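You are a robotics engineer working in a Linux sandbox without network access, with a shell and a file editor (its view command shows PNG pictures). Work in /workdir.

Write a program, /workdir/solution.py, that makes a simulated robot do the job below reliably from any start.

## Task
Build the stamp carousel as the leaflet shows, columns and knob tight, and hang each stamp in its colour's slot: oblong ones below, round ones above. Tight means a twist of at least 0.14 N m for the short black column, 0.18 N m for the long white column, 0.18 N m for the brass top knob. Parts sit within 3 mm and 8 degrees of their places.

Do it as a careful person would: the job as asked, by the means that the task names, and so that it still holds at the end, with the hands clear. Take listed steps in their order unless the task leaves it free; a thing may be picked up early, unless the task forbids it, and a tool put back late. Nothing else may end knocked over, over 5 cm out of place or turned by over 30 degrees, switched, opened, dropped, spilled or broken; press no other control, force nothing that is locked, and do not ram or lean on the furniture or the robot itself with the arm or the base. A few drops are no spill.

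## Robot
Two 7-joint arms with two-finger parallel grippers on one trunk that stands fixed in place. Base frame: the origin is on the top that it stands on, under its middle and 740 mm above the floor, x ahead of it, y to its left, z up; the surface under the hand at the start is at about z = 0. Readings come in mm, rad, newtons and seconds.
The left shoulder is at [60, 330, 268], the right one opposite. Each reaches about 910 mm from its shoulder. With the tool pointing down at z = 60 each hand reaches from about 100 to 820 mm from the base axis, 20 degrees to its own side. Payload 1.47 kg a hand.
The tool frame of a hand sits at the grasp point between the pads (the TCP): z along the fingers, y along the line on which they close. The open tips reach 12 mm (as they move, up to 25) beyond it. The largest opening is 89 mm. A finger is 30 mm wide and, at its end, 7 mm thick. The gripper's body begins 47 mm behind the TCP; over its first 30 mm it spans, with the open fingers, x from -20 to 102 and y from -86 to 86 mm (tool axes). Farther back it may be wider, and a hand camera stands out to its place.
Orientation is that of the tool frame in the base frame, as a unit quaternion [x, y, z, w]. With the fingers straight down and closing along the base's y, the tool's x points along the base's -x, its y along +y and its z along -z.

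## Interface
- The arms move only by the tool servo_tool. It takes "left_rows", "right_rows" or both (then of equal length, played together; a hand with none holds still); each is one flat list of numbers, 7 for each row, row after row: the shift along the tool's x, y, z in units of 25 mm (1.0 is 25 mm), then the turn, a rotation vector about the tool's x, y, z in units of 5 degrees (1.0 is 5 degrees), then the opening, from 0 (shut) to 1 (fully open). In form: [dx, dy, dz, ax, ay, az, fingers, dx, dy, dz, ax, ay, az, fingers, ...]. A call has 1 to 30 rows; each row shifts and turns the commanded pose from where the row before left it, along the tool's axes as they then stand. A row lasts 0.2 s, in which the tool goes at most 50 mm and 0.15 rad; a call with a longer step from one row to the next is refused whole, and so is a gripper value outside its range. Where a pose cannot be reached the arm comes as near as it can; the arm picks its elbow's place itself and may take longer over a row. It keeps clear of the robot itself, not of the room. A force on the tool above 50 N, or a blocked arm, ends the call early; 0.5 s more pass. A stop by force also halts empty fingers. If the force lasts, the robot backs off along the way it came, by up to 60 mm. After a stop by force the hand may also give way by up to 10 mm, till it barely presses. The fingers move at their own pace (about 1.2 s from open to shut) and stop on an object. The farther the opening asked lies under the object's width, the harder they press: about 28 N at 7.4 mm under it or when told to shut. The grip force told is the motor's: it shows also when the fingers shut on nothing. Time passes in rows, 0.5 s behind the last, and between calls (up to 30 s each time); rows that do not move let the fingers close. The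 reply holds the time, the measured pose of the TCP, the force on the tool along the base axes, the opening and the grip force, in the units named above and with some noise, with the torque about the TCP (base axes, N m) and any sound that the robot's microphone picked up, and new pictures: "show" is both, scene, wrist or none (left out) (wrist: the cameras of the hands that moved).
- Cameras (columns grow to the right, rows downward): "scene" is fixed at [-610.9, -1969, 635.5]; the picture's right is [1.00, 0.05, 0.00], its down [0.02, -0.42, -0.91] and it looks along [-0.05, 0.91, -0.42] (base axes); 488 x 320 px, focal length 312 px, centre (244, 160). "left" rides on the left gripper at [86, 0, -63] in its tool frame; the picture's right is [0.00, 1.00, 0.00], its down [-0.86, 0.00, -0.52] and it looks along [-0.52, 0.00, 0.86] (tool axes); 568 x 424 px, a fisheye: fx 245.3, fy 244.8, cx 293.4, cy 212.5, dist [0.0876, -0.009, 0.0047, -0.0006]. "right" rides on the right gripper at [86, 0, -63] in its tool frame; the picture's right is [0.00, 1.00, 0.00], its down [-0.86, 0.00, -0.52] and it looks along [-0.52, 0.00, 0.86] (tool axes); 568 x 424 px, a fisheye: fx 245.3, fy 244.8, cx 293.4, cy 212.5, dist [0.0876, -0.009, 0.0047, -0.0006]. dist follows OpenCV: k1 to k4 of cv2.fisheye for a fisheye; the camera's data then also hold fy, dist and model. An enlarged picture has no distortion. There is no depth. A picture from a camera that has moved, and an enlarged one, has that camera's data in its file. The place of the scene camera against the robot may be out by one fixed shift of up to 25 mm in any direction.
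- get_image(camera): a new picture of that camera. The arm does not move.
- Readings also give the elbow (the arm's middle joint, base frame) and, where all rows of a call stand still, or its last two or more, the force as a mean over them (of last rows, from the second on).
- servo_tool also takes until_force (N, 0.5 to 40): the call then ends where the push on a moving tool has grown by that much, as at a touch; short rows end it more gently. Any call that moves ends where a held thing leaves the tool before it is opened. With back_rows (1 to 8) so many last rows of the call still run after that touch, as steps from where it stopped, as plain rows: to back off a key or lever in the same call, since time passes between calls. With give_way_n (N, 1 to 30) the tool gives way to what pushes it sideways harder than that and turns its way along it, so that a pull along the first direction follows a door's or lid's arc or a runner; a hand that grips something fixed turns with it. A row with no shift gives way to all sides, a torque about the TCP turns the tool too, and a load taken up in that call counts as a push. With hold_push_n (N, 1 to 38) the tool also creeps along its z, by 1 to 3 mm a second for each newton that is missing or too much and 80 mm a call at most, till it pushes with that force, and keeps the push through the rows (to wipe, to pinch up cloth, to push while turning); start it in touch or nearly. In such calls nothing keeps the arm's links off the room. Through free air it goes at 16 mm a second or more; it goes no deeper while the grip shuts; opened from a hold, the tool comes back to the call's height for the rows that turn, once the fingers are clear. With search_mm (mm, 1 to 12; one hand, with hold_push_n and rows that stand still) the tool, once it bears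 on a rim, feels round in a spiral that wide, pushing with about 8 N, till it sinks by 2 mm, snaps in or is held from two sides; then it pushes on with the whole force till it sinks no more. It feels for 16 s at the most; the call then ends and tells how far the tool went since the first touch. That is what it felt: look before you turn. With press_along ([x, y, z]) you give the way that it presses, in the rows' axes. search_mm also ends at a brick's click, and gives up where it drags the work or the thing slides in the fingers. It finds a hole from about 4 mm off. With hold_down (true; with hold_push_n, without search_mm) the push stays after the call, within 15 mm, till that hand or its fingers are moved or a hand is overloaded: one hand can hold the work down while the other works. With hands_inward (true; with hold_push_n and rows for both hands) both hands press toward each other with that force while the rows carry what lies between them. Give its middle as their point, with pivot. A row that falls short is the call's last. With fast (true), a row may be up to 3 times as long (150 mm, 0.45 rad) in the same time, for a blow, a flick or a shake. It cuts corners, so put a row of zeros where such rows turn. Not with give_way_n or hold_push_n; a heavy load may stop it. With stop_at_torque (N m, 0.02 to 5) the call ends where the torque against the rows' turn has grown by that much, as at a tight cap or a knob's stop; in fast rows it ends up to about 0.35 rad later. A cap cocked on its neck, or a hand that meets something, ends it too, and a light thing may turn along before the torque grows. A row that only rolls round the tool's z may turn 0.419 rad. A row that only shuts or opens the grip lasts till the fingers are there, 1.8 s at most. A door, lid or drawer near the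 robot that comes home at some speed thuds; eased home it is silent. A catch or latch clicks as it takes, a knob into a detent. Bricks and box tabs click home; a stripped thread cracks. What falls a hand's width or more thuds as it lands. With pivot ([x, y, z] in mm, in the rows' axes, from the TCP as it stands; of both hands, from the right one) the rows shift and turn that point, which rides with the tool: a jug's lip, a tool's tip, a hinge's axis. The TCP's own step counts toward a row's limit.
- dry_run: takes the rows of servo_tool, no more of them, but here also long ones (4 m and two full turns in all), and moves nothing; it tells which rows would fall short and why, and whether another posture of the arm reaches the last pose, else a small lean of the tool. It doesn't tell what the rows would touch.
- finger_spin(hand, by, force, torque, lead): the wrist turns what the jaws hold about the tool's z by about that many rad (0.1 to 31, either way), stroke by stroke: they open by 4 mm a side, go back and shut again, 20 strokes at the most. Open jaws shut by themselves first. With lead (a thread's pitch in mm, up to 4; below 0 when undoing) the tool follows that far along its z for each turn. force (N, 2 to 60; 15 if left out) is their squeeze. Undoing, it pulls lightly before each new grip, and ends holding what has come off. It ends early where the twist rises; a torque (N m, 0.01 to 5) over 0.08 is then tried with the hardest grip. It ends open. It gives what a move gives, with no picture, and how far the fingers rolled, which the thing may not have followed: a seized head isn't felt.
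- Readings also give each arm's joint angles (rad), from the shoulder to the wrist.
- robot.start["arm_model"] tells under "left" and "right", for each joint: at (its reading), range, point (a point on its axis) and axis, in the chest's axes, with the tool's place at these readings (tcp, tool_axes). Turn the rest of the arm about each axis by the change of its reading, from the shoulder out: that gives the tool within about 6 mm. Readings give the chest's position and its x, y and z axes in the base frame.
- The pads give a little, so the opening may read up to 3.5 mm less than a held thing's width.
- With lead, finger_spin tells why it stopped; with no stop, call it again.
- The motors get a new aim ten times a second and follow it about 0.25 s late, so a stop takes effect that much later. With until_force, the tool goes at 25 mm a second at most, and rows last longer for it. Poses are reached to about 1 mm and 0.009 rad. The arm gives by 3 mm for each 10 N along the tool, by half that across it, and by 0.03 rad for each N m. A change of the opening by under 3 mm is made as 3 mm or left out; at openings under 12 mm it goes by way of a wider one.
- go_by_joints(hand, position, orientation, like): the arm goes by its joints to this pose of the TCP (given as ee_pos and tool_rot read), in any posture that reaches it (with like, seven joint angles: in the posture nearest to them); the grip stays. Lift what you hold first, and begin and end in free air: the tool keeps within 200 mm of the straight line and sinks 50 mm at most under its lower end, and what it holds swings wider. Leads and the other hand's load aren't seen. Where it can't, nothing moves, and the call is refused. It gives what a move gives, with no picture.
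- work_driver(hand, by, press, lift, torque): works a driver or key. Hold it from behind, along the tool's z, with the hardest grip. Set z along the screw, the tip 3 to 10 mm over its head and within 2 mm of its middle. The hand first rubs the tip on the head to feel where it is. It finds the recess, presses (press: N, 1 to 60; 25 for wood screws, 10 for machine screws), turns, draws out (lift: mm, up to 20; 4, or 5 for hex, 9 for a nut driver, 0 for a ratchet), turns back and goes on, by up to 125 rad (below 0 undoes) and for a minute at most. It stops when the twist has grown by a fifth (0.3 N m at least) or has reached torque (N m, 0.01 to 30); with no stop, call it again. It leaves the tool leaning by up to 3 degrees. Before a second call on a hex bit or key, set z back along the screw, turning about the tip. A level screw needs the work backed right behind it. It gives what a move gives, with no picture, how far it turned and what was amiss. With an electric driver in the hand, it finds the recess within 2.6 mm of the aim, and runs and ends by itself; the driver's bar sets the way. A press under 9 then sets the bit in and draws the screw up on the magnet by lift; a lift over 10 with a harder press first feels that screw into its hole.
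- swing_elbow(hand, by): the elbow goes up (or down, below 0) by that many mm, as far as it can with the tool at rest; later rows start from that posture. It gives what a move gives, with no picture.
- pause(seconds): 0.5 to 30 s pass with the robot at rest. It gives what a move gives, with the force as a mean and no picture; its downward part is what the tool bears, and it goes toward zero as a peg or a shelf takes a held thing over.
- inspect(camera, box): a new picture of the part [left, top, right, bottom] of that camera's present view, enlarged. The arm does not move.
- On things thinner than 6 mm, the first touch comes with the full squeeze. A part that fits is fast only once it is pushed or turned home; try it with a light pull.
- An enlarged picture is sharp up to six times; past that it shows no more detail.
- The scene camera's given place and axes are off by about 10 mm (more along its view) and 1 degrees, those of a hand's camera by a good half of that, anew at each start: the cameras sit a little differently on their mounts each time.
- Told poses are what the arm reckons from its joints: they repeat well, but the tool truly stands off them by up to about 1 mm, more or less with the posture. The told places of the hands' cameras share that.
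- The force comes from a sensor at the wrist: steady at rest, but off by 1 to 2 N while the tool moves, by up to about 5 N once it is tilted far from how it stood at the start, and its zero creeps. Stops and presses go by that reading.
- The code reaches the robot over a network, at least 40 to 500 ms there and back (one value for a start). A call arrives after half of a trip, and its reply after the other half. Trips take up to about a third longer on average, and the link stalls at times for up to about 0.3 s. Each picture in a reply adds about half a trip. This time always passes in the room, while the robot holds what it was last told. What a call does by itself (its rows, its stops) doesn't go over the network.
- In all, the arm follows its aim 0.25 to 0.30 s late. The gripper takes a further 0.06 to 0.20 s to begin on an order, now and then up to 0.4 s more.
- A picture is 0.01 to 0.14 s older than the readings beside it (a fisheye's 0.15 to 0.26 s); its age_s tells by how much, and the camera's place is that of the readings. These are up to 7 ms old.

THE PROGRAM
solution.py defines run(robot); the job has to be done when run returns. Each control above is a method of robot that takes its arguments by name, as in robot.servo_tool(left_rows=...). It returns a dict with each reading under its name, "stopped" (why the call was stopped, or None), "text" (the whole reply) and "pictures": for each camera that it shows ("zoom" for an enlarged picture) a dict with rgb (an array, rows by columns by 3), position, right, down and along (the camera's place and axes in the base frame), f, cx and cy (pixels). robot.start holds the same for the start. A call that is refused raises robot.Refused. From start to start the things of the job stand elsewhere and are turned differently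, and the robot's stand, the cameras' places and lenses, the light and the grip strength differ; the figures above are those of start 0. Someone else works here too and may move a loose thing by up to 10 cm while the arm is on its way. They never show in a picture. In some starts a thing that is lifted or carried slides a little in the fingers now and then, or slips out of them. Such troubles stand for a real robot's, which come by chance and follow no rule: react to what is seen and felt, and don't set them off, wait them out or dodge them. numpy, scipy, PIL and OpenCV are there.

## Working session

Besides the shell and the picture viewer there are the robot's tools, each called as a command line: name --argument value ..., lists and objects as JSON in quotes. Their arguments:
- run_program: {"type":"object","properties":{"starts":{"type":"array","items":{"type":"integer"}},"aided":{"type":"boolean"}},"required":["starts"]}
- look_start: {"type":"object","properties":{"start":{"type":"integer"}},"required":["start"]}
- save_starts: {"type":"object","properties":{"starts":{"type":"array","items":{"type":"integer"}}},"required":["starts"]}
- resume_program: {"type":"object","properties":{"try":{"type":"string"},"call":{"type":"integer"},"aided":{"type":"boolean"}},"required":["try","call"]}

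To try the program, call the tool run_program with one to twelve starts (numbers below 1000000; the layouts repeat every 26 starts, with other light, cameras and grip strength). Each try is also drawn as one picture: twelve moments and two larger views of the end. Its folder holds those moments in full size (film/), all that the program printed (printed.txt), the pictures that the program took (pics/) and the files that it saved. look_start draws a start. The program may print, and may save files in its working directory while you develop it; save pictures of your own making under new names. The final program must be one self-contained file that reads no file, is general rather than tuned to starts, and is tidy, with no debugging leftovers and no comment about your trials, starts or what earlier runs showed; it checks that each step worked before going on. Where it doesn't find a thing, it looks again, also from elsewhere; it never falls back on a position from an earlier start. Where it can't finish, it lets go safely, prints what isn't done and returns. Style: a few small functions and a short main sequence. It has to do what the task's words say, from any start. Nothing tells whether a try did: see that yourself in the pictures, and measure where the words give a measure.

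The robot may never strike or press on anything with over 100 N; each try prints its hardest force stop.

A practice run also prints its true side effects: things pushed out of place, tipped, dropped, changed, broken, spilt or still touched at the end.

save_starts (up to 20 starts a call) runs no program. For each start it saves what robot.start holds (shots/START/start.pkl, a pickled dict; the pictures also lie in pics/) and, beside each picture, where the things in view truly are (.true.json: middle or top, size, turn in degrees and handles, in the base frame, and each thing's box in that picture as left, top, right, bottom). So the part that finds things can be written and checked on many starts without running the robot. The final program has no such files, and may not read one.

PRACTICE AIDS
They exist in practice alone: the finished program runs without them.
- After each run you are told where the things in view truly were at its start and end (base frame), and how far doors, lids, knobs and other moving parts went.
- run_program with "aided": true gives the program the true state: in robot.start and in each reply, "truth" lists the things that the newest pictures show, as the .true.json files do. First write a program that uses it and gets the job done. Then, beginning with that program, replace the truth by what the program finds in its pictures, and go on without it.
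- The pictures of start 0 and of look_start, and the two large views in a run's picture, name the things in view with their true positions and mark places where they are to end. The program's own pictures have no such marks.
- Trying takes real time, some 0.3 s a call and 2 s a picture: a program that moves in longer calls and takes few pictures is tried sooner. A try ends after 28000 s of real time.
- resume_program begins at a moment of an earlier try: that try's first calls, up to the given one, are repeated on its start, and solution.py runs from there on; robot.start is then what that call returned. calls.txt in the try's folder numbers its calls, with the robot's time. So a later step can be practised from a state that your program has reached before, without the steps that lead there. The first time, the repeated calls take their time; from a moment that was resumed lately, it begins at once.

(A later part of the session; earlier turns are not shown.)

```bash
cd /workdir && cat src/70_steps.py src/80_main.py
```

```text
# ---------------------------------------------------------------- the steps of the job

PITCH = 1.25
GIVEN_UP = 9  # as a count of misfits: the load is to be let go wherever it next touches down
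COLUMN_TORQUE, KNOB_TORQUE = 0.35, 0.25  # the columns get more, so that they do not turn on when the knob is tightened


def make_room(cell):
    """Draws the base a little away from an arm's foot if it stands too close to that for every slot to be reached."""
    base, solids = cell.base, Solids(cell.fixed(cell.base)[1:])
    away = base.pose.p - cell.nearest_hands(base.pose.p)[0].arm.shoulder
    if np.hypot(*away[:2]) > 230 or not (pick := plan_pick(cell, base, ANY_GRASP[:2])):
        return
    shift = max((36 * heading(bearing(away) + angle) for angle in ANGLES[:7]),
                key=lambda shift: min(10, solids.gap(placed(base.pose + shift, BASE.balls)).min()))
    hand, cell.shaken = pick.hand, True
    go_to(pick)
    reach_for(pick)
    hand.grip(0)
    hand.slide(hand.aim + shift, speed=20, until_force=25)
    cell.move_carousel(base, base.pose + (hand.pose.p - pick.tool().p) * [1, 1, 0])
    hand.grip(pick.opening)
    hand.withdraw(CARRY)


def go_to(pick):
    pick.hand.other.park()
    pick.hand.grip(pick.opening)
    pick.hand.travel(pick.posture, pick.tool(1))


def reach_for(pick):
    pick.hand.slide(pick.tool(1))
    if pick.hand.slide(pick.tool(), until_force=3):
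        pick.thing.play += 4
        if pick.thing.play > 8:
            lose(pick.thing)
        raise Trouble(f'the fingers were stopped on their way to the {pick.thing.name}')


def approach(cell, pick):
    """Brings the open fingers round a thing, checking from above and from close by that it is where it was."""
    hand, thing = pick.hand, pick.thing
    go_to(pick)
    view = hand.look()
    check_target(cell, view, thing, 8)
    review(cell, [view])
    reach_for(pick)
    check_target(cell, hand.look(), thing, 4)
    if apart(pick.tool().p, hand.pose.p) > 1.2:
        hand.slide(hand.aim + (pick.tool().p - hand.pose.p) * [1, 1, 0])


def take(cell, pick):
    """Takes hold of a thing and lifts it clear, unless it is on its thread and only has to be tightened."""
    hand, thing = pick.hand, pick.thing
    approach(cell, pick)
    mounted, way = thing.mounted, way_out(cell, thing)
    hand.close_on(thing, thing.pose, pick.width)
    if mounted and thing.twist:
        tighten(cell, hand)
        return check_seat(cell, hand, thing)
    tool = hand.aim
    for shift in way:
        hand.slide(tool + shift, speed=40 if len(way) > 1 else 120)


def hand_over(cell, giver, offer, first, second):
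    """Passes a thing that was picked up lying to the other hand, which takes it along its axis."""
    taker, thing = giver.other, giver.load
    giver.misfits += 1
    taker.park()
    giver.travel(first, offer)
    check_hold(cell, giver.look(), giver)
    pose = giver.pose @ giver.hold
    tool = taking_tool(thing, pose)
    taker.grip(thing.kind.width + 20)
    taker.travel(second, tool.nudged([0, 0, -75]))
    if taker.slide(tool, until_force=4):
        raise Trouble(f'the fingers were stopped on their way to the {thing.name}')
    giver.feel()
    taker.close_on(thing, pose, thing.kind.width, excess=9)  # if it is askew, it squares up once the giver lets go
    giver.load = None
    giver.grip(giver.width + 22)
    giver.withdraw(60)
    giver.park()


def set_down(cell, hand):
    thing = hand.load
    hand.other.park()
    posture, tool = plan_set_down(cell, hand)
    hand.travel(posture, tool + CARRY * Z)
    view, rest = hand.look(), tool @ hand.hold
    check_hold(cell, view, hand)
    review(cell, [view])
    if (tool @ hand.hold).axis @ rest.axis < 0.97:
        raise Trouble(f'the {thing.name} has swung round in the fingers')
    if not hand.slide(tool + 22 * Z, until_force=3):
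        hand.slide(tool - 6 * Z, speed=10, until_force=3)
    early = (hand.pose @ hand.hold).p[2] > rest.p[2] + 9
    if early and hand.misfits < GIVEN_UP:
        hand.misfits = GIVEN_UP
        cell.kept_clear.append((Pose(rest.p), (60, 50)))
        raise Trouble(f'something is in the way of the {thing.name}')
    hand.give_up_load()
    thing.pose = rest if thing.kind.stays(rest) and not early else None
    hand.grip(hand.width + 14)
    hand.withdraw(CARRY)


def seat(cell, hand, posture, above):
    """Brings the load to its place on the carousel and fits it there."""
    thing = hand.load
    hand.other.park()
    hand.travel(posture, above)
    view = hand.look()
    check_hold(cell, view, hand)
    if thing.hangs or thing.twist:
        check_carousel(cell, view, thing.support)
    posture, above = plan_seat(cell, hand, thing, hand.hold) or (None, None)
    if above and alike(above, hand.pose) and np.abs(posture - hand.q)[:4].max() < 0.4:
        hand.slide(above)
        (hang if thing.hangs else screw_on if thing.twist else slip_on)(cell, hand, above - way_in(thing)[0])
        check_seat(cell, hand, thing)


def misfit(cell, hand):
    cell.shaken, hand.misfits = True, hand.misfits + 1
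    return Trouble(f'the {hand.load.name} does not go into its place')


def feel_for_stud(hand):
    hand.rows([STILL] * 3, hold_push_n=10, search_mm=5, press_along=(hand.pose.R.T @ -Z).tolist())


def slip_on(cell, hand, tool):
    """Lowers a disc over the stud of its column, which has a thin tip and then a shoulder, and turns it true."""
    disc, touched = hand.load, hand.slide(tool - 5 * Z, speed=15, until_force=2.5)
    for _ in range(3):
        if hand.pose.p[2] > tool.p[2] + 4:
            feel_for_stud(hand)
    if not touched or hand.pose.p[2] > tool.p[2] + 10:
        hand.slide(hand.aim + 40 * Z, speed=40)
        raise misfit(cell, hand)
    hand.ease()
    hand.give_up_load()
    if find_on_carousel(cell, [hand.look()], disc):
        spin = np.clip(wrap(disc.place.yaw - disc.pose.yaw), -0.25, 0.25)
        hand.slide(turned_about(hand.pose, disc.place.p, spin))
        disc.pose = disc.last_seen = upright(disc.pose.p, disc.pose.yaw + spin)
    hand.grip(hand.width + 14)


def screw_on(cell, hand, tool):
    """Lowers a part onto its stud and gives it a first turn; a light pull tells whether the thread has taken."""
    hand.slide(tool + 14 * Z, until_force=3)
    for retry in (False, True, True):
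        if not hand.slide(hand.aim - 15 * Z, speed=8, until_force=3):
            break
        if retry:
            feel_for_stud(hand)
        hand.slide(hand.aim.nudged([0, 0, 0.2], 0.6 * Z))
        if retry:
            hand.ease()
        height = hand.pose.p[2]
        if hand.slide(hand.aim + 8 * Z, speed=5, until_force=3) and hand.pose.p[2] < height + 3:
            return tighten(cell, hand)
    raise misfit(cell, hand)


def tighten(cell, hand):
    """Spins the part home, and then tries it with the full grip for the twist that it holds."""
    thing = hand.load
    torque = KNOB_TORQUE if thing.kind is KNOB else COLUMN_TORQUE
    hand.give_up_load()
    for _ in range(5):
        reply = cell.call('finger_spin', hand=hand.name, by=31, force=15, torque=torque, lead=PITCH)
        hand.aim, hand.opening = hand.pose, hand.width
        if reply and reply['stopped'] and holds_twist(hand, thing.twist + 0.04):
            thing.tight = True
            return
    raise Trouble(f'the {thing.name} does not get tight')


def holds_twist(hand, twist):
    """Grips the part and turns it on by a few small steps; tells whether it resists with that twist."""
    if hand.q[6] > 2.5:
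        hand.slide(hand.aim.nudged([0, 0, 0], -0.5 * Z))
    opening, idle = hand.opening, hand.read('ft_torque')[2]
    hand.grip(0)
    for _ in range(8):
        hand.rows([(np.zeros(3), 0.035 * Z), STILL, STILL])
        if held := hand.read('ft_torque')[2] - idle >= twist:
            break
    hand.grip(opening)
    return held


def hang(cell, hand, tool):
    """Slides a stamp's neck in to the end of its slot, and lowers its head onto the disc."""
    (out, side, _), (above, mouth, inside) = hand.load.place.R.T, way_in(hand.load)
    for aside in np.outer([0, 2.5, -2.5], side):
        if hand.slide(tool + aside + mouth, until_force=3):
            raise misfit(cell, hand)
        if not hand.slide(tool + aside + inside + 5 * out, speed=12, until_force=4):
            hand.slide(tool + aside + inside - 4 * out, speed=6, until_force=2.5)
        if (hand.pose.p - tool.p) @ out < 6:
            break
        hand.slide(tool + aside + mouth, speed=40)
    else:
        hand.slide(tool + above)
        raise misfit(cell, hand)
    rest = hand.pose - inside + 0.7 * out
    if not hand.slide(rest + 4 * Z, until_force=6):
        hand.slide(rest - 2 * Z, speed=8, until_force=2.5)
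    hand.give_up_load()
    hand.grip(31)


def set_right(cell, pick, spin):
    """Takes a hanging stamp by its head, turns it true and slides it to the end of its slot."""
    hand, stamp, out = pick.hand, pick.thing, pick.thing.place.R[:, 0]
    approach(cell, pick)
    neck, short = stamp.pose.p + out, max(0, (stamp.pose.p - stamp.place.p) @ out)
    hand.close_on(stamp, stamp.pose, pick.width)
    tool = hand.pose + out + Z
    if not any(hand.slide(turned_about(tool, neck, spin * k / 4), speed=10, until_force=6) for k in range(5)):
        hand.slide(hand.aim - (short + 4) * out, speed=6, until_force=2.5)
    hand.slide(hand.pose + 0.7 * out - Z)
    hand.give_up_load()
    hand.grip(pick.opening)
    check_seat(cell, hand, stamp)


def check_seat(cell, hand, thing):
    """Looks at a thing that was just let go at its place, and draws the hand back."""
    view = hand.look()
    hand.withdraw(thing.kind.height - thing.kind.tips + 30)
    if not find_on_carousel(cell, [view], thing) or not thing.seated:
        cell.shaken = True
        if not thing.kind.is_plate:
            lose(thing)
        raise Trouble(f'the {thing.name} does not seem to sit right')
    if not thing.hangs:
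        find_carousel(cell)
        cell.wound = cell.plates()[-1].pose.yaw


def check_all(cell):
    """Looks the finished carousel over for stamps that have left their places and for threads that were turned back."""
    views = find_carousel(cell)
    for hand in cell.hands:
        hand.other.park()
        views += tour(cell, hand, round_carousel(cell))
    for thing in cell.things:
        if thing.hangs and thing.seated:
            check_stamp(cell, views, thing)
        elif thing.kind is KNOB and wrap(thing.support.pose.yaw - cell.wound) > np.radians(4):
            thing.seated = thing.tight = False


# ---------------------------------------------------------------- the job

def advance(cell, thing):
    """Takes the next step toward having that thing seated."""
    hand, lost = cell.carrier(), [other for other in cell.lost() if other is thing or not other.sought]
    if cell.shaken:
        find_carousel(cell)
    elif not thing.support.seated:
        advance(cell, thing.support)
    elif not hand and lost:
        locate(cell, lost[0])
    elif not hand and thing.kind.labels and thing.label < 0.8:
        find_label(cell, thing)
    elif not hand and (plan := plan_set_right(cell, thing)):
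        set_right(cell, *plan)
    elif not hand:
        take(cell, choose_pick(cell, thing))
    elif hand.load is thing and hand.misfits < 2 and (plan := plan_seat(cell, hand, thing, hand.hold)):
        seat(cell, hand, *plan)
    elif hand.load is thing and hand.misfits < 2 and (plan := plan_handover(cell, hand)):
        hand_over(cell, hand, *plan)
    else:
        set_down(cell, hand)


def back_off(cell):
    """Draws the hands back from whatever went wrong, the empty one first."""
    for hand in sorted(cell.hands, key=lambda hand: bool(hand.load)):
        if hand.rest is not None and hand.pose.p[2] < 340:
            with suppress(Trouble):
                if not hand.load and hand.opening == 0:
                    hand.grip(hand.width + 14)
                hand.withdraw(40)


def attempt(cell, step, *arguments):
    """Runs a step; tells whether it went without trouble."""
    try:
        step(cell, *arguments)
    except Trouble as trouble:
        print(f'Trying again: {trouble}.')
        back_off(cell)
        return False
    return True


def see_to(cell, thing):
    """Works on a thing till it is seated or too much has gone wrong."""
    steps = troubles = 0
    cell.kept_clear.clear()
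    for hand in cell.hands:
        hand.barred.clear()
    while not thing.seated and steps < 40 and troubles < 15 and thing.sought < 4:
        steps, troubles = steps + 1, troubles + (not attempt(cell, advance, thing))


def follow_leaflet(cell):
    """Goes through the leaflet's steps, each only once the one before is done; tells whether it got to the end."""
    for _, group in groupby(cell.things, key=lambda thing: thing.hangs or thing.name):
        things = list(group)
        for thing in things:
            see_to(cell, thing)
        if not all(thing.seated for thing in things):
            return False
    return True


def build(cell):
    """Takes up what is left again and again, till a last look finds everything in its place."""
    for _ in range(4):
        if follow_leaflet(cell) and attempt(cell, check_all) and all(thing.seated for thing in cell.things):
            return


def leave(cell):
    if cell.carrier():
        set_down(cell, cell.carrier())
    for hand in cell.hands:
        hand.park()


def run(robot):
    cell = Cell(robot)
    if any(attempt(cell, survey) for _ in range(3)):
        attempt(cell, make_room)
        build(cell)
        any(attempt(cell, leave) for _ in range(3))
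    left = [thing.name for thing in cell.things if not thing.seated or thing.askew]
    print('Not done: ' + ', '.join(left) if left else 'The carousel is built and all stamps hang in their slots.')
```

```bash
cd /workdir && cat src/60_plan.py; grep -n "def headings" -A12 src/25_vision.py; cat t112.py
```

```text
# ---------------------------------------------------------------- planning

ANGLES = np.radians(sorted(range(-165, 181, 15), key=abs))
EIGHTHS = np.radians([0, 45, -45, 90, -90, 135, -135])
LEANS, TILTS = (0, 0.26, -0.26, 0.47, -0.47, 0.62, -0.62), (0, 0.2, -0.2, 0.38, -0.38)
STEEP_LEANS = 0.35, -0.35, 0.6, -0.6, 0.8, 1.0  # leaning farther the other way, the camera would meet the table
CARRY = 85  # the height at which fingers and loads pass over the things on the table
# What a grasp is asked for, in turn: the margin with which it leads on to the seat, if it has to; its leans, its own
# margin and the play beside each finger.
ANY_GRASP = [(None, LEANS[:1], 12, 9), (None, LEANS[:1], 6, 6), (None, LEANS[1:], 6, 6), (None, LEANS, 2, 4)]
DIRECT_GRASP = [(8, LEANS[:1], 12, 9), (8, LEANS[:1], 6, 6), (8, LEANS[1:], 6, 6), (2, LEANS, 6, 6)]
BEST_GRASP = [*DIRECT_GRASP, *ANY_GRASP[:3], (2, LEANS, 2, 4), ANY_GRASP[3]]
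LAST_GRASP = [(None, STEEP_LEANS, 4, 6), (None, STEEP_LEANS, 1, 4)]


class Pick:
    """How a hand goes about taking a thing."""

    def __init__(self, hand, thing, tool, width, play):
        self.hand, self.thing, self.width, self.opening = hand, thing, width, round(width + 2 * play)
        self.hold = tool.inverse() @ thing.pose
        top = (placed(thing.pose, thing.kind.balls) @ [0, 0, 1, 1]).max()
        self.back = max(top + 20, CARRY) - (tool @ [0, 0, fingertip(width)])[2]
        self.posture = None

    def tool(self, share=0.0):
        """The tool's pose at the thing as it now lies, or that share of the way back to where it hovers."""
        return (self.thing.pose @ self.hold.inverse()).nudged([0, 0, -share * self.back])


def at_tips(point, axes, width):
    """The tool's pose when its fingertips, shut on that width, are at the point."""
    return Pose(point, axes).nudged([0, 0, -fingertip(width)])


def grasps(hand, thing, leans, play):
    """Tool poses that take hold of a thing, each with the width closed on; the handiest come first."""
    axis = thing.pose.axis[2]
    wish = thing.pose.yaw if thing.kind.labels else bearing(thing.pose.p - hand.arm.shoulder)
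    if thing.kind.is_plate:
        return grasps_standing(thing, leans, wish, frame(thing.pose.axis, X))
    if leans is STEEP_LEANS:
        return grasps_at_bay(thing, play)
    if abs(axis) < 0.9:
        return grasps_lying(thing, leans, play)
    return grasps_standing(thing, leans, wish) if axis > 0 else grasps_upturned(thing, wish)


def grasps_standing(thing, leans, wish, slope=np.eye(3)):
    kind = thing.kind
    for shallow, lean, angle in product((1, 0) if thing.hangs and not thing.mounted else (1,), leans, ANGLES):
        aside = shallow * 14 * np.sin(lean)  # brings the thing toward the fingers' lower corners
        point = thing.pose @ [0, 0, kind.tips + shallow * (15 - abs(aside)) * abs(np.sin(lean))]
        yield at_tips(point, slope @ down(wish + angle) @ turn(Y, lean), kind.width).nudged(aside * X), kind.width


def grasps_upturned(knob, wish):
    """By its neck from the side, to be handed over; else from above, to be put elsewhere."""
    neck = 2 * knob.kind.parts[0].half[0]
    for yaw in wish + ANGLES:
        axes = down(yaw) @ turn(Y, 1.05)
        yield at_tips(knob.pose @ (9 * Z) + 4 * heading(yaw) + 15 * axes[:, 0], axes, neck), neck
    for yaw in wish + ANGLES:
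        yield at_tips(knob.pose @ (22 * Z), down(yaw), knob.kind.width), knob.kind.width


def grasps_lying(thing, leans, play):
    kind, pose = thing.kind, thing.pose
    floor = kind.lowest(pose) + 2.5 if kind.lowest(pose) > 5 else 0  # the fingertips keep farther off the carousel
    for lean, tilt, way, at in product(leans, TILTS[:1 if kind.labels else None], (-1, 1), kind.sides):
        axes, middle = down(bearing(way * pose.axis)) @ turn(X, tilt) @ turn(Y, lean), pose @ [0, 0, at]
        width = np.ptp(kind.parts[0].corners @ pose.R.T @ axes[:, 1])
        depth = middle[2] - floor - 1.5 - (width / 2 + play + 7) * abs(np.sin(tilt)) - 15 * abs(np.sin(lean))
        if depth > 2:
            yield at_tips(middle - depth * axes[:, 2] / axes[2, 2], axes, width), width


def grasps_at_bay(thing, play):
    """For a thing under the carousel that is only to be put elsewhere: by its foot, by its head or end to end."""
    kind, pose = thing.kind, thing.pose
    floor, whole = max(kind.lowest(pose), 0) + 2, np.vstack([part.corners for part in kind.parts])
    across = bearing(pose.R[:, 0] if abs(pose.axis[2]) > 0.9 else pose.axis)
    for lean, angle, corners in product(STEEP_LEANS, ANGLES, (kind.parts[0].corners, kind.main.corners, whole)):
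        axes = down(across + angle) @ turn(Y, lean)
        points = pose @ corners @ axes
        middle, width = axes @ (points.min(0) + points.max(0)) / 2, np.ptp(points[:, 1])
        square = abs(wrap(angle, np.pi / 2)) < 0.1 or pose.axis[2] > 0.9 and not kind.labels
        if square and (corners is whole) == (abs(pose.axis @ axes[:, 1]) > 0.7) and width + 2 * play < FULL_OPENING:
            tip = middle + 6 * axes[:, 2]
            rise = max(0, floor + 15 * abs(np.sin(lean)) - tip[2]) / abs(np.sin(lean))
            if rise < 14:
                yield at_tips(tip + rise * np.sign(axes[2, 0]) * axes[:, 0], axes, width), width


def can_be_offered(thing, hold):
    """Whether the load is held from the side, with its top away from the camera and free for the other hand."""
    gripped_at = (hold.inverse() @ [0, 0, fingertip(thing.kind.width) - 11])[2]
    return hold.axis[0] < -0.8 and hold.axis[2] > -0.12 and gripped_at < thing.kind.tips - 11


def leads_to_seat(cell, pick, margin):
    """Whether a thing that is picked up so can be seated without being put down again."""
    thing, hold = pick.thing, pick.hold
    case = pick.hand, thing, margin, held_well(thing, hold), *np.rint(20 * hold.R[:, 0 if thing.keyed else 2:]).flat
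    if case not in cell.verdicts:
        cell.verdicts[case] = plan_seat(cell, pick.hand, thing, hold, [margin])
    return cell.verdicts[case] or can_be_offered(thing, hold)


def plan_pick(cell, thing, demands, extra=(), without=()):
    solids = Solids(cell.fixed(thing, thing.mounted and thing.support, *without) + list(extra))
    for (onward, leans, margin, play), hand in product(demands, cell.nearest_hands(thing.pose.p)):
        for tool, width in grasps(hand, thing, leans, play + thing.play):
            pick = Pick(hand, thing, tool, width, play + thing.play)
            if not onward or leads_to_seat(cell, pick, onward):
                way = [pick.tool(1), pick.tool(0.5), tool, *(tool + shift for shift in way_out(cell, thing))]
                pick.posture = hand.reach(way, solids, hand_balls(pick.opening), margin)
                if pick.posture is not None:
                    return pick
    return None


def crowds(cell, thing):
    """Whether a thing stands where the stamps go in, or could not be taken once the carousel is built."""
    distance, base = apart(thing.pose.p, cell.base.pose.p), cell.base.pose
    if thing.mounted or distance > 220:
        return False
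    if thing.pose.axis[2] > 0.9 and distance < max(140, 110 + thing.kind.radius):
        return True
    return not plan_pick(cell, thing, ANY_GRASP[1:3], [(base + 78 * Z, (97, 36)), (base + 168 * Z, (68, 55))])


def caging(cell, thing):
    """Hung stamps whose coming off again, with that of the nearer ones, would let a hand get at a fallen thing."""
    balls = placed(thing.pose, thing.kind.balls)
    hung = sorted([other for other in cell.carousel() if other.hangs and plan_pick(cell, other, ANY_GRASP)],
                  key=lambda other: Solids(other.solids()).gap(balls).min())
    for k, stamp in enumerate(hung):
        if plan_pick(cell, thing, [ANY_GRASP[-1], LAST_GRASP[-1]], without=hung[:k + 1]):
            yield stamp


def choose_pick(cell, thing):
    """The pick of that thing, or of one that has to be put aside first."""
    others = sorted([other for other in cell.loose() if other is not thing and not other.mounted],
                    key=lambda other: apart(other.pose.p, thing.pose.p))
    crowding = [other for other in others if thing is not cell.things[1] and crowds(cell, other)]
    hemming = [other for other in others if apart(other.pose.p, thing.pose.p) < 130 + other.kind.radius]
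    at_bay = bool(not thing.mounted and len(cell.plates()) > 1 and apart(thing.pose.p, cell.base.pose.p) < 170)
    for choice in chain(crowding, [thing], hemming, caging(cell, thing) if at_bay else []):
        pick = plan_pick(cell, choice, BEST_GRASP + LAST_GRASP * at_bay if choice is thing else ANY_GRASP)
        if pick:
            if choice in hemming and choice not in crowding:
                cell.kept_clear.append((Pose(thing.pose.p), (130, 50)))
            return pick
    lose(thing)
    raise Trouble(f'no hand gets at the {thing.name}')


def tool_for(spot, rest, hold, yaw):
    """The tool's pose, facing that way, for its load to rest so at the spot."""
    tool = rest @ hold.inverse()
    return upright(spot, yaw - tool.yaw) @ tool


def seating_tool(thing, hold, yaw):
    return thing.place @ hold.inverse() if thing.keyed else tool_for(thing.place.p, Pose(), hold, yaw)


def way_in(thing):
    """The shifts from its place by which a thing comes to it, the farthest first."""
    out = thing.place.R[:, 0]
    mouth = (26 + thing.kind.parts[0].half[0]) * out + 14 * Z
    return [mouth + 31 * Z, mouth, 14 * Z] if thing.hangs else [50 * Z]


def way_out(cell, thing):
    """The shifts by which a thing is lifted clear: off its seat, out from under a disc, or just straight up."""
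    if thing.mounted:
        return way_in(thing)[::-1]
    balls, axis = placed(thing.pose, thing.kind.balls), cell.base.pose.p
    cover = max([plate.kind.radius for plate in cell.plates() if plate.pose.p[2] > balls[:, 2].max()], default=-np.inf)
    under = cover + 6 - (cdist(balls[:, :2], [axis[:2]])[:, 0] - balls[:, 3]).min()
    out = max(under, 0) * heading(bearing(balls[:, :3].mean(0) - axis))
    return [4 * Z, 4 * Z + out, CARRY * Z + out] if under > 0 else [CARRY * Z]


def held_well(thing, hold):
    """Whether a part to be screwed on is held along its axis, and any other part well above what it will rest on."""
    if thing.twist:
        return -hold.axis[2] > np.cos(0.08)
    corners = hold.inverse() @ [(x, 0, fingertip(thing.kind.width)) for x in (-15, 15)]
    return -hold.axis[2] > 0.75 and corners[:, 2].min() > thing.kind.tips - 2.5


def plan_seat(cell, hand, thing, hold, margins=(8, 1)):
    """The posture and pose from which a hand can seat a thing that it holds so, or None."""
    if not held_well(thing, hold):
        return None
    wish = thing.place.yaw if thing.hangs else bearing(thing.place.p - hand.arm.shoulder)
    solids, end = cell.solids(thing, thing.support), hand_balls(thing.kind.width + 9)
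    for margin, angle in product(margins, ANGLES[:1 if thing.keyed else None]):
        tool = seating_tool(thing, hold, wish + angle)
        way = [tool + shift for shift in way_in(thing)] + [tool]
        if thing.twist:
            way += [tool.nudged([0, 0, 0], [0, 0, roll]) for roll in (1, 2, 1, 0, -1, -2)]
        posture = hand.reach(way, solids, end, margin)
        if posture is not None:
            return posture, way[0]
    return None


def plan_set_right(cell, stamp):
    """How to take a stamp that hangs askew or short of its slot's end, and how far it can then be turned; or None."""
    place, off, solids = stamp.place, stamp.place.inverse() @ stamp.pose, cell.solids(stamp, stamp.support)
    if not stamp.hangs or (np.abs(off.p) > [12, 3, 2]).any():
        return None
    spins = -off.yaw * np.array([1, 0.5, 0.25]) if stamp.keyed else [0]
    for spin, margin, hand in product(spins, (6, 2), cell.nearest_hands(place.p)):
        for tool, width in grasps(hand, stamp, LEANS, 5):
            pick = Pick(hand, stamp, tool + (1.5 - off.p[2]) * Z, width, 5)
            turns = [turned_about(pick.tool(), stamp.pose.p, share * spin) for share in (0, 0.5, 1)]
            way = [pick.tool(1), *turns, turns[-1] - off.p[0] * place.R[:, 0]]
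            pick.posture = hand.reach(way, solids, hand_balls(pick.opening), margin)
            if pick.posture is not None:
                return pick, spin
    return None


def plan_handover(cell, giver):
    """Where a hand offers its load, low and over a clear spot, and the postures of both arms for it; or None."""
    if not can_be_offered(giver.load, giver.hold):
        return None
    tilt = np.pi / 4 + np.arcsin(giver.hold.axis[2]) / 2  # the same for both hands
    solids, axes = cell.solids(), down(giver.side * np.pi / 2) @ turn(Y, -tilt)
    spots = np.array(list(product((250, 330, 410), range(-200, 201, 50), (170, 230, 300))))
    costs = [spot[2] + abs(spot[1]) / 4 - min(200, apart(spot, cell.base.pose.p)) for spot in spots]
    for spot in spots[np.argsort(costs)]:
        offer = Pose(spot, axes)
        first = giver.reach([offer, offer.nudged([0, 0, -60])], solids, giver.end_balls(), 25)
        if first is not None:
            tool = taking_tool(giver.load, offer @ giver.hold)
            rival = giver.berth(first, hand_balls(26)) - [0, 0, 0, 23]
            second = giver.other.reach([tool.nudged([0, 0, -75]), tool], solids, hand_balls(46), 25, rival)
            if second is not None:
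                return offer, first, second
    return None


def taking_tool(thing, pose):
    return at_tips(pose @ [0, 0, thing.kind.tips], frame(-pose.axis, X), thing.kind.width)


def free_spots(cell, hand, radius, enough):
    """Spots on the table, at least 40 mm apart; roomy ones that both arms reach come first."""
    spots = cell.middle + np.mgrid[-175:176:25, -500:501:25, 0:1].reshape(3, -1).T
    taken = Solids(cell.fixed()[1:] + cell.kept_clear + [(cell.base.pose, (135, 50))])
    room = taken.gap(np.c_[spots + 8 * Z, np.full(len(spots), radius)])
    reaches = cdist(spots[:, :2], [other.arm.shoulder[:2] for other in cell.hands])
    costs = (4 * (np.abs(reaches - 445) - 175).clip(0).sum(1) - 6 * room.clip(None, enough)
             + np.linalg.norm(spots - hand.pose.p, axis=1) / 4 + RANDOM.uniform(0, 40, len(spots)))
    while room.max() > 8:
        spot = spots[np.argmin(np.where(room > 8, costs, np.inf))]
        room[np.linalg.norm(spots - spot, axis=1) < 40] = 0
        yield spot


def ways_down(cell, hand):
    """Postures above, and the tool's poses at, spots where a hand can put its load down standing or as it lay."""
    kind, standing = hand.load.kind, hand.hold.axis[2] < -0.75
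    lay = hand.load.last_seen
    rest = Pose() if standing else lay - [*(lay @ [0, 0, kind.height / 2])[:2], kind.lowest(lay)]
    solids, end = cell.solids(), np.vstack([hand_balls(round(hand.width + 14)), hand.end_balls()])
    for spot in free_spots(cell, hand, *((kind.radius, 50) if standing else (kind.height / 2, 100))):
        for angle in EIGHTHS:
            tool = tool_for(spot, rest, hand.hold, bearing(spot - hand.arm.shoulder) + angle)
            posture = hand.reach([tool + CARRY * Z, tool + CARRY / 2 * Z, tool + 2 * Z], solids, end, 8)
            if posture is not None:
                yield posture, tool
                if standing:
                    break


def plan_set_down(cell, hand):
    """A way to put the load down, if possible so that it can be taken straight to its seat from there."""
    thing, ways = hand.load, list(islice(ways_down(cell, hand), 40))
    for posture, tool in ways if thing.support.seated else ():
        thing.pose = tool @ hand.hold
        pick, thing.pose = plan_pick(cell, thing, DIRECT_GRASP[1:]), None
        if pick:
            return posture, tool
    if not ways:
        raise Trouble(f'there is no room to put the {thing.name} down')
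    return ways[0]


228:def headings(kind, rest):
229-    """The axes of a thing that rests that way, for each way that it may face."""
230-    return np.array([turn(Z, bearing(way)) @ rest.R for way in circle(kind.turns if abs(rest.axis[2]) > 0.9 else 24)])
231-
232-
233-def guesses(view, kind, cue, rest, screens):
234-    """The likeliest poses, each with its score, for a thing resting that way where the colour of its cue shows."""
235-    middle, step = rest @ cue.middle, np.clip(cue.half[0] / 8, 3.5, 7)
236-    pixels = np.argwhere(view.bits[::2, ::2] & BITS[cue.colour])[:, ::-1] * 2
237-    spots, first = np.unique(np.rint(view.on_plane(pixels, middle[2])[:, :2] / step) @ [1, 1j], return_index=True)
238-    spots = np.c_[spots.real * step, spots.imag * step, np.full(len(spots), middle[2])]
239-    spots = spots[view.shows_table(pixels[first], screens) & (np.linalg.norm(spots - view.eye, axis=1) < 750)]
240-    if len(spots) == 0:
from t97 import *
UP=Pose(KNOB.height*Z,turn(Y,np.pi)); M=KNOB.height/2*Z
def overlap(view,t,pose,sc):
    m=pose@M; ax=frame(m-view.eye,view.axes[1]); g=np.mgrid[-24:25:1.,-24:25:1.,0:1].reshape(3,-1).T; g=g[np.linalg.norm(g,axis=1)<24]; pts=m+g@ax.T
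    seen=view.shows(pts,sc); brass=view.has(view.project(pts),'yellow')|view.has(view.project(pts),'orange')
    if seen.mean()<.9 or brass.sum()<100: return np.nan
    def cover(p):
        o=np.zeros(len(pts),bool)
        for part in KNOB.parts:
            l=(p@part.corners-view.eye)@ax; f=l[:,:2]/l[:,2:]*np.linalg.norm(m-view.eye); im=np.zeros((49,49),np.uint8)
            cv2.fillConvexPoly(im,np.int32(cv2.convexHull(np.float32(f*.975+24))*16),1,8,4); o|=im[np.int32(g[:,1]+24),np.int32(g[:,0]+24)]>0
        return o
    c=cover(pose); c=cover(pose+(pts[brass].mean(0)-pts[c].mean(0)))
    return (c&brass)[seen].sum()/(c|brass)[seen].sum()
def judge(vs,t,m,sc):
    out=[]
    for rest in (KNOB.rests[0],UP,KNOB.rests[1]):
        P=[Pose(m-a@M,a) for a in (headings(KNOB,rest) if rest is not UP else [UP.R])]
        s=[np.nanmean([overlap(v,t,p,sc) for v in vs]) for p in P]
        if np.isnan(s).all(): return None
        k=np.nanargmax(s); out.append((s[k],max(fit(vs,t,p,sc,ON_TABLE)[1] for p in P[::3]+[P[k]])))
    return 'iou %.3f %.3f %.3f  fit %.2f %.2f %.2f'%tuple(np.array(out).T.flat)
import warnings; warnings.simplefilter('ignore')
if __name__=='__main__':
  for a,m in (('078_start34:865',[234,98,15]),('078_start36:603',[37,-65,15]),('078_start36:649',[67,-65,15])):
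    c,t,vs,tr=case(a); sc=c.screens(); m=np.array(m,float); print(a,judge(showing(vs,t,Pose(m-M),sc),t,m,sc))
  for n in (30,31,34,36,37,39):
    run=f'078_start{n}'; r=Rec(run); S=states(run); c=r.cell(); n0=min(k for k in S if isinstance(k,int)); load_state(c,S[n0]); t=thing(c,'knob'); sc=c.screens(t)
    vs=[r.view(c,k) for k in range(len(r.shots)) if r.shots[k][4]<=min(n0,85)]; print(n,'survey',judge(showing(vs,t,t.pose,sc),t,t.pose@M,sc))
    F=[(k,v) for k,v in S.items() if not isinstance(k,int) and v[1:3]==('check_target','brass knob')]
    for k,v in F[:4]+F[4::9]:
        load_state(c,v[7]); view=r.view(c,v[6]-1); p=Pose(v[4][0],np.array(v[4][1])); print('  ',n,k[0],'d%.0f'%np.linalg.norm(view.eye-p.p),'q%.2f'%v[5],judge([view],t,p@M,c.screens(t)),flush=True)
```

```bash
cd /workdir && cat lg.sh; ls runs | tail -8; W=170 sh lg.sh 079_start36 100 108 | head -60
```

```text
# lg.sh RUN from to : compact call log
awk -v a=$2 -v b=$3 '{ if ($1 ~ /^[0-9]+$/) n=$1; if (n>=a && n<=b) print }' runs/$1/log.txt | grep -v "get_image\|STATE" | sed "s, hardest press.*so far: [0-9]*,," | sed 's/{position: [^}]*}//; s/servo_tool //; s/go_by_joints/go/; s/until_force/uf/; s/stopped in row \([0-9]*\) ([a-z]* hand): TOUCH.*/TOUCH\1/; s/: /:/g; s/press_along[^]]*]//; s/,d:\[0.0,0.0,0.0\]//' | if [ -z "$T" ]; then sed 's/ T\[[^]]*\]//'; else cat; fi | cut -c1-${W:-170}
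078_start34
078_start36
078_start37
078_start39
079_start27
079_start28
079_start34
079_start36
100 190.3 go R  p[145.4,-12.3,214.9] F[0.1,-0.5,-0.6] w13.9 dq0.05 j[1.25,-0.47,0.05,2.53,0.03,1.08,2.34]
# fit settle long white column q0.80 d[ 0.  -0.2  0. ] w[0.  0.  0.4] at[303.5 -12.3  12.7]
# fit settle yellow oblong stamp q0.78 d[-0.   0.8  0. ] w[0.  0.  1.5] at[248.9 -94.2   0. ]
# fit settle green oblong stamp q0.73 d[-1.6 -0.4  0. ] w[0. 0. 1.] at[189.8 107.8   0. ]
# fit settle black oblong stamp q0.77 d[-0.6  0.9  0. ] w[0.  0.  0.5] at[311.7 -90.3   0. ]
# search brass knob [205.9 -54.7   0. ] ax[0. 0. 1.] yaw 0 lab 0.0 0.65*
# == take brass knob right at [205.9 -54.7   0. ] open 50 hold axis [0.0, 0.0, -1.0] d 92
103 193.8 R {n:1,o:50} p[145.4,-12.3,214.9] F[0.2,-0.5,-0.7] w50.0
104 197.9 go R  p[205.6,-53.0,109.8] F[-0.2,-0.4,-0.2] w50.0 dq0.01 j[1.08,-0.34,0.01,2.75,0.0,0.73,-0.52]
# fit check_target brass knob q0.62 d[0.1 1.8 0. ] w[0. 0. 0.] at[206.  -52.9   0. ]
# fit check_target brass knob q0.62 d[0.1 1.8 0. ] w[0. 0. 0.] at[206.  -52.9   0. ]
# fit check_target brass knob q0.37 d[-2.  -2.6  0. ] w[  0.    0.  -11.6] at[189.3 -53.3  16. ]
# fit check_target brass knob q0.34 d[-0.7 -1.1  0. ] w[0.  0.  0.6] at[192.4 -63.5  16. ]
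# fit check_target brass knob q0.44 d[0.  0.9 0. ] w[0.  0.  6.2] at[200.4 -67.6  16. ]
# fit check_target brass knob q0.54 d[0.1 1.3 0. ] w[0.  0.  2.5] at[206.8 -68.3  16. ]
# fit check_target brass knob q0.53 d[0.1 1.2 0. ] w[ 0.   0.  -1.4] at[213.  -66.7  16. ]
# fit check_target brass knob q0.40 d[1.5 1.1 0. ] w[ 0.   0.  -7.8] at[218.7 -63.3  16. ]
# fit check_target brass knob q0.41 d[-1.2  0.1  0. ] w[ 0.   0.  -8.4] at[219.4 -57.5  16. ]
# fit check_target brass knob q0.46 d[ 1.  -1.5  0. ] w[0.  0.  5.2] at[218.8 -47.3  16. ]
# fit check_target brass knob q0.55 d[1.4 1.  0. ] w[ 0.   0.  11.6] at[211.1 -39.1  16. ]
# fit check_target brass knob q0.51 d[0.3 1.3 0. ] w[0.  0.  3.5] at[205.  -38.5  16. ]
# fit check_target brass knob q0.54 d[-0.2  0.8  0. ] w[0.  0.  3.5] at[197.2 -41.6  16. ]
# fit check_target brass knob q0.47 d[-2.6 -0.6  0. ] w[ 0.   0.  -7.2] at[191.8 -45.8  16. ]
# fit check_target brass knob q0.69 d[0.3 0.5 0. ] w[0. 0. 0.] at[206.2 -54.2  29.8]
# !! Trying again:the brass knob is not where it was.
# == back_off 
107 200.4 R {n:2,d:[0.0,0.0,-40.0],o:50} p[205.0,-53.7,149.4] F[-0.2,-0.2,-0.4] w50.0
# == take brass knob right at [206.2 -54.2  29.8] open 42 hold axis [-0.87, -0.0, 0.5] d -77
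108 201.5 R {n:1,o:42} p[204.9,-53.8,149.4] F[0.0,-0.4,-0.3] w42.2
```

```bash
cd /workdir && cat body.py | head -80; cat t97.py; grep -n "def fit" -A28 src/25_vision.py
```

```text
import builtins as _b
_states={}
def _P(p): return None if p is None else (p.p.tolist(),p.R.tolist())
def _U(p): return None if p is None else Pose(p[0],np.array(p[1]))
def dump(c):
    return dict(middle=c.middle.tolist(),leaflet=None if c.leaflet is None else c.leaflet.tolist(),shaken=c.shaken,wound=float(c.wound),
      things=[(_P(t.pose),_P(t.last_seen),bool(t.seated),bool(t.tight),float(t.label)) for t in c.things],
      hands=[(h.bias.tolist(),h.mount.tolist(),h.table_colour.tolist(),_P(h.aim),float(h.opening),h.load and c.things.index(h.load),_P(h.hold),h.rest.tolist()) for h in c.hands])
def undump(c,s):
    c.middle=np.array(s['middle']); c.leaflet=np.array(s.get('leaflet') or c.middle+[219,-20,0]); c.shaken=s["shaken"]; c.wound=s.get("wound",0)
    for t,(a,b,d,e,f) in zip(c.things,s['things']): t.pose,t.last_seen,t.seated,t.tight,t.label=_U(a),_U(b),d,e,f
    for h,(a,b,tc,d,e,f,g,i) in zip(c.hands,s['hands']):
        h.bias,h.mount,h.table_colour,h.aim,h.opening,h.load,h.hold,h.rest=np.array(a),np.array(b),np.float32(tc),_U(d),e,f and c.things[f],_U(g),np.array(i)
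def _hook(robot):
    G=globals(); note=robot.note; quiet=[0]
    def step(name,text):
        f=G[name]
        def g(*a):
            note('==',name,text(*a)); return f(*a)
        G[name]=g
    step('take',lambda c,p:f'{p.thing.name} {p.hand.name} at {p.thing.pose.p} open {p.opening} hold axis {p.hold.axis.round(2).tolist()} d {np.degrees(p.hold.inverse().yaw):.0f}')
    for n in('hand_over','set_down','seat'): step(n,lambda c,h,*a:f'{h.load.name} {h.name}')
    step('locate',lambda c,t:t.name); step('find_label',lambda c,t:t.name); step('check_seat',lambda c,h,t:t.name)
    step('set_right',lambda c,p,*a:f'{p.thing.name} {p.hand.name} hold axis {p.hold.axis.round(2).tolist()} d {np.degrees(p.hold.inverse().yaw):.0f}')
    for n in('find_carousel','check_all','leave','back_off'): step(n,lambda c:'')
    for n in('candidates','base_in'):
        def hush(*a,f=G[n]):
            quiet[0]+=1
            try: return f(*a)
            finally: quiet[0]-=1
        G[n]=hush
    f0=fit
    def fit_(views,thing,pose,screens,freedom,axes=np.eye(3),*a,**k):
        p,q=f0(views,thing,pose,screens,freedom,axes,*a,**k)
        if not quiet[0]:
            m=thing.kind.main.middle
            note(f'fit {_sys._getframe(1).f_code.co_name} {thing.name} q{q:.2f} d{(p@m-pose@m)@axes} w{np.degrees(rotvec(p.R@pose.R.T)@axes)} at{p.p}')
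            _states[robot.n,len(_states)]=('fit',_sys._getframe(1).f_code.co_name,thing.name,_P(pose),_P(p),q,robot.npic,dump(views[0].hand.cell))
        return p,q
    G['fit']=fit_
    h0=check_hold
    def check_hold_(cell,view,hand):
        a=hand.hold; d=dump(cell); quiet[0]+=1
        try: h0(cell,view,hand)
        finally: quiet[0]-=1
        b=hand.hold; t=hand.load; m=t.kind.main.middle; q=f0([view],t,hand.pose@b,cell.screens(t),IN_HAND,hand.pose.R,(1.5,))[1]
        note(f'fit check_hold {t.name} q{q:.2f} d{b@m-a@m} w{np.degrees(rotvec(b.R@a.R.T))} at{(hand.pose@b).p}')
        _states[robot.n,len(_states)]=('fit','check_hold',t.name,_P(hand.pose@a),_P(hand.pose@b),q,robot.npic,d)
    G['check_hold']=check_hold_
    s0=search
    def search_(cell,views,lowest):
        lost=cell.lost(); finds=s0(cell,views,lowest); len(lost)>5 and note('leaflet',cell.leaflet is not None and cell.leaflet-cell.middle)
        for t in lost: note('search',t.name,'LOST' if not t.pose else f'{t.pose.p} ax{t.pose.axis} yaw {np.degrees(t.pose.yaw):.0f} lab {t.label:.1f}',' '.join('%.2f%s'%(r,'*' if t.pose and apart(p.p,t.pose.p)<1e-6 else '') for r,th,p in sorted(finds,key=lambda f:-f[0]) if th is t))
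        return finds
    G['search']=search_
    a0=advance
    def advance_(cell,thing):
        _states[robot.n]=dump(cell); note('STATE',robot.n); t0=_time.process_time()
        if thing.name==STOP: raise SystemExit
        a0(cell,thing)
    G['advance']=advance_
    st0=see_to; done=[0]
    def see_to_(cell,thing):
        was=thing.seated; st0(cell,thing); ok=thing.seated; done[0]+=not was
        if done[0]>=int(OPT.get('count',999)): _b.print('STOP after',thing.name,ok); raise SystemExit
        return ok
    G['see_to']=see_to_
    def print_(*a,**k):
        if k: return _b.print(*a,**k)
        'slipped' in a[0] and 'exp' in OPT or _b.print(f'[{robot.n}]',*[str(x).replace('Trying again: the ','') for x in a]); note('!!',*a); quiet.append(str(a))
        if sum('nowhere' in x for x in quiet[1:])>5: raise SystemExit
    G['print']=print_
_run=run
def run(robot):
    r=robot.start; STATE=None
    if STATES:
        STATE,START=STATES[min(STATES,key=lambda k:np.abs(np.r_[r.get('t',0),r['left_ee_pos'],r['right_ee_pos']]-k).sum())]
        robot.start=dict(START,**robot.start)
    globals()['ROBOT']=robot=Logged(robot)
    _hook(robot)
# t97.py RUN:state[:end] ... : the new guesses on the views of a locate
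from lib import *
from t69 import truths
import sys
def locates(run):
    L=open(Rec(run).dir+'/log.txt').read().split('\n'); st=None
    for i,l in enumerate(L):
        if l.startswith('# STATE'): st=int(l.split()[2])
        if l.startswith('# == locate'): yield st,next((int(x.split()[2]) for x in L[i:] if x.startswith('# STATE')),10**6),l[12:]
def case(a):
    run,st,*end=a.split(':'); r=Rec(run); T=truths(r); S=states(run); st,nxt,name=next(l for l in locates(run) if l[0]==int(st))
    c=r.cell(); load_state(c,S[st]); t=thing(c,name); vs=[r.view(c,k) for k in range(len(r.shots)) if st<r.shots[k][4]<=nxt][:int(end[0]) if end else None]
    return c,t,vs,next((T[k][name] for k in sorted(T) if st<k<=nxt and name in T[k]),None)
fmt=lambda t,q,p:'%.2f %s %.0f |'%(q,(p@(t.kind.height/2*Z)).round(),np.degrees(np.arccos(p.axis[2].clip(-1,1))))
if __name__=='__main__':
  ims=[]
  for a in sys.argv[1:]:
    c,t,vs,tr=case(a); sc=c.screens(); near=[v for v in vs if apart(v.eye,c.base.pose.p)<320]
    print(a,t.name,len(near),'views; truth',tr and (tr['centre'],tr['tilt'],round(apart(np.array(tr['centre']),c.base.pose.p)))); F=[]
    for part in {t.kind.main,t.kind.parts[0]}:
        t0=time.process_time(); m=spots_for(near,part,c.base.pose.p,sc)
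        if len(m):
            g=aslant(near,t.kind,part,m,sc); f=[settle(near,t,g,sc,l) for l in (True,False)]; F+=f
            print('   %-14s %.0fs'%(part.colour,time.process_time()-t0),m[:1],fmt(t,0,g),*[fmt(t,*x) for x in f])
    p=best_of(F)[1]; m=np.array(tr['centre'],float) if tr else p@(t.kind.height/2*Z)
    for v in (sorted(vs,key=lambda v:np.linalg.norm(v.eye-m)-1000*v.shows(m[None],sc)[0])*4)[:4]: ims.append(crop(v,[(t,p)],m,50,3))
  cv2.imwrite('v/a.png',np.vstack([np.hstack(ims[k:k+4]) for k in range(0,len(ims),4)]))
167:def fit(views, thing, pose, screens, freedom, axes=np.eye(3), reaches=(5, 3, 1.5)):
168-    """Moves a thing's pose, by about the given freedom along and round the axes, till its outline meets the edges.
169-    Returns the pose and the share of the outline that is borne out."""
170-    pivot, state = Pose(pose @ thing.kind.main.middle, axes), np.zeros(6)
171-    local = pivot.inverse() @ pose
172-    foot = pose @ thing.kind.parts[0].probes
173-    hidden = thing.kind.labels and all(view.shows(foot, screens).mean() < 0.3 for view in views)
174-    if thing.kind.turns == 1 or hidden:  # the turn about its own axis does not show
175-        freedom = freedom * np.r_[1, 1, 1, np.abs(pose.axis @ axes) < 0.7]
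176-
177-    def moved(x):
178-        return pivot.nudged((x * freedom)[:3], (x * freedom)[3:]) @ local
179-
180-    for reach in reaches:
181-        traces = [Trace(view, thing, moved(state), screens, reach) for view in views]
182-        weight = np.concatenate([trace.merit for trace in traces])
183-        if weight.sum() < 6:
184-            return pose, 0.0
185-        for _ in range(4):
186-            trials = [np.concatenate([trace.misses(trial) for trace in traces])
187-                      for trial in map(moved, state + 1e-3 * np.eye(7, 6, -1))]
188-            slopes = (np.array(trials[1:]) - trials[0]) / 1e-3
189-            pull = slopes * weight / (1 + (trials[0] / (0.3 * reach + 0.3)) ** 2)
190-            state = state - np.linalg.solve(pull @ slopes.T + np.eye(6), pull @ trials[0] + state)
191-    pose = moved(state)
192-    agreement = np.concatenate([trace.agreement(pose) for trace in traces])
193-    part = np.concatenate([trace.part for trace in traces])
194-    shares = [agreement[part == k].mean() for k in thing.kind.telling if (part == k).sum() > 4]
195-    return pose, (agreement.mean() + min(shares, default=0)) / 2 * min(1, len(part) / 25)
```

```bash
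cd /workdir && cat runs/079_start36/printed.txt | cut -c1-220; W=170 sh lg.sh 079_start36 95 420 | grep "^# ==\|^# !!\|^# search\|DROP" | cut -c1-150
```

```text
lies tilt 0; [106] brass knob is not where it was.
[130] HELD tilt 0; lies tilt 0; [162] HELD tilt 0; [162] Trying again: there is no room for the right elbow.
[166] HELD tilt 0; [166] Trying again: there is no room for the right elbow.
[170] HELD tilt 0; [170] Trying again: there is no room for the right elbow.
[174] HELD tilt 0; [174] Trying again: there is no room for the right elbow.
[178] HELD tilt 0; [178] Trying again: there is no room for the right elbow.
[182] HELD tilt 0; [182] Trying again: there is no room for the right elbow.
[186] HELD tilt 0; [186] Trying again: there is no room for the right elbow.
[190] HELD tilt 0; [190] Trying again: there is no room for the right elbow.
[194] HELD tilt 0; lies tilt 0; [220] brass knob is not where it was.
[247] HELD tilt 0; lies tilt 0; [272] brass knob is not where it was.
lies tilt 90; [302] brass knob is not where it was.
[329] brass knob is not where it was.
[335] brass knob is not where it was.
[340] brass knob is not where it was.
[365] HELD tilt 2; [365] Trying again: there is no room for the left elbow.
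[369] HELD tilt 2; lies tilt 180; lies tilt 180; [403] brass knob is not where it was.
[427] HELD tilt 0; lies tilt 180; [451] brass knob is not where it was.
[494] HELD tilt 0; lies tilt 72; [516] brass knob is not where it was.
[531] HELD tilt 72; 
# search brass knob [205.9 -54.7   0. ] ax[0. 0. 1.] yaw 0 lab 0.0 0.65*
# == take brass knob right at [205.9 -54.7   0. ] open 50 hold axis [0.0, 0.0, -1.0] d 92
# !! Trying again:the brass knob is not where it was.
# == back_off 
# == take brass knob right at [206.2 -54.2  29.8] open 42 hold axis [-0.87, -0.0, 0.5] d -77
# == hand_over brass knob right
# == seat brass knob left
# DROP
# !! Trying again:the brass knob slipped out of the fingers.
# == back_off 
# == locate brass knob
# search brass knob [186.8 -78.9   0. ] ax[0. 0. 1.] yaw 0 lab 0.0 0.86*
# == take brass knob right at [186.8 -78.9   0. ] open 50 hold axis [0.0, 0.0, -1.0] d 33
# == seat brass knob right
# DROP
# !! Trying again:there is no room for the right elbow.
# == back_off 
# == seat brass knob right
# DROP
# !! Trying again:there is no room for the right elbow.
# == back_off 
# == seat brass knob right
# DROP
# !! Trying again:there is no room for the right elbow.
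# == back_off 
# == seat brass knob right
# DROP
# !! Trying again:there is no room for the right elbow.
# == back_off 
# == seat brass knob right
# DROP
# !! Trying again:there is no room for the right elbow.
# == back_off 
# == seat brass knob right
# DROP
# !! Trying again:there is no room for the right elbow.
# == back_off 
# == seat brass knob right
# DROP
# !! Trying again:there is no room for the right elbow.
# == back_off 
# == seat brass knob right
# DROP
# !! Trying again:there is no room for the right elbow.
# == back_off 
# == seat brass knob right
# DROP
# !! Trying again:the brass knob slipped out of the fingers.
# == back_off 
# == locate brass knob
# search brass knob [140.8 223.9   0. ] ax[0. 0. 1.] yaw 0 lab 0.0 0.61* 0.59 0.57 0.57 0.56 0.55 0.55 0.53 0.52
# == take brass knob left at [140.8 223.9   0. ] open 44 hold axis [0.45, 0.0, -0.89] d 157
# !! Trying again:the brass knob is not where it was.
# == back_off 
# == take brass knob left at [140.5 224.9  29.8] open 42 hold axis [-0.87, 0.0, 0.5] d 98
# == hand_over brass knob left
# == seat brass knob right
# DROP
# !! Trying again:the brass knob slipped out of the fingers.
# == back_off 
# == locate brass knob
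# search brass knob [ 454.4 -131.6    0. ] ax[0. 0. 1.] yaw 0 lab 0.0 0.62 0.58* 0.58* 0.49 0.49 0.46 0.44 0.44 0.42 0.42 0.41 0.41 0.41 0.41 0.40 0.4
# == take brass knob right at [ 454.4 -131.6    0. ] open 44 hold axis [0.26, 0.0, -0.97] d 57
# !! Trying again:the brass knob is not where it was.
# == back_off 
# == take brass knob right at [ 452.3 -144.6   16. ] open 32 hold axis [-0.97, 0.0, 0.26] d -158
# !! Trying again:the brass knob slipped out of the fingers.
# == back_off 
# == locate brass knob
# search brass knob [ 452.3 -131.5    0. ] ax[0. 0. 1.] yaw 0 lab 0.0 0.64 0.58* 0.58* 0.57 0.57 0.57 0.57 0.57 0.57 0.56 0.56 0.56 0.56 0.56 0.56 0.5
# == take brass knob right at [ 452.3 -131.5    0. ] open 44 hold axis [0.26, 0.0, -0.97] d 57
# !! Trying again:the brass knob is not where it was.
# == back_off 
# == take purple oblong stamp right at [ 415.7 -154.6    0. ] open 40 hold axis [0.0, 0.0, -1.0] d 0
# == set_down purple oblong stamp right
# == take brass knob right at [ 450.7 -145.    16. ] open 42 hold axis [-1.0, 0.0, 0.0] d -90
# !! Trying again:the brass knob is not where it was.
# == back_off 
# == take brass knob right at [ 454.1 -113.9   16.4] open 36 hold axis [-0.89, -0.0, -0.45] d 11
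# !! Trying again:the brass knob is not where it was.
# == back_off 
# == take brass knob right at [ 452.5 -130.8    0.8] open 50 hold axis [0.0, 0.0, -1.0] d 87
# !! Trying again:the brass knob is not where it was.
# == back_off 
# == take brass knob right at [ 450.9 -144.2   16.8] open 42 hold axis [-1.0, 0.0, 0.0] d -90
# == hand_over brass knob right
# == seat brass knob left
# DROP
# !! Trying again:there is no room for the left elbow.
# == back_off 
# == seat brass knob left
# DROP
# !! Trying again:the brass knob slipped out of the fingers.
# == back_off 
# == locate brass knob
# search yellow oblong stamp LOST 0.47 0.47 0.46 0.46 0.46 0.46 0.43 0.42 0.40 0.37 0.37 0.35 0.35 0.33 0.32 0.30 0.29 0.28 0.28 0.27 0.27 0.27 0.26 0
# search brass knob [255.  -88.5   2.5] ax[-0.1  0.2  1. ] yaw 38 lab 0.0 0.74* 0.69 0.69 0.60 0.60 0.59 0.59 0.59 0.59 0.59 0.59 0.59 0.59 0.58 0.58 
# == locate yellow oblong stamp
# search yellow oblong stamp [ 259.2 -128.7   10.1] ax[ 0.4 -0.9  0. ] yaw -16 lab 6.9 0.64* 0.59 0.56 0.56 0.56 0.56 0.55 0.54 0.47 0.47 0.47 0.40 0.
# == take brass knob right at [255.  -88.5   2.5] open 44 hold axis [0.05, -0.02, -1.0] d -107
# !! Trying again:the brass knob is not where it was.
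# == back_off 
# == take brass knob right at [254.8 -86.1  29.8] open 42 hold axis [-0.87, -0.0, 0.5] d -81
# == hand_over brass knob right
```

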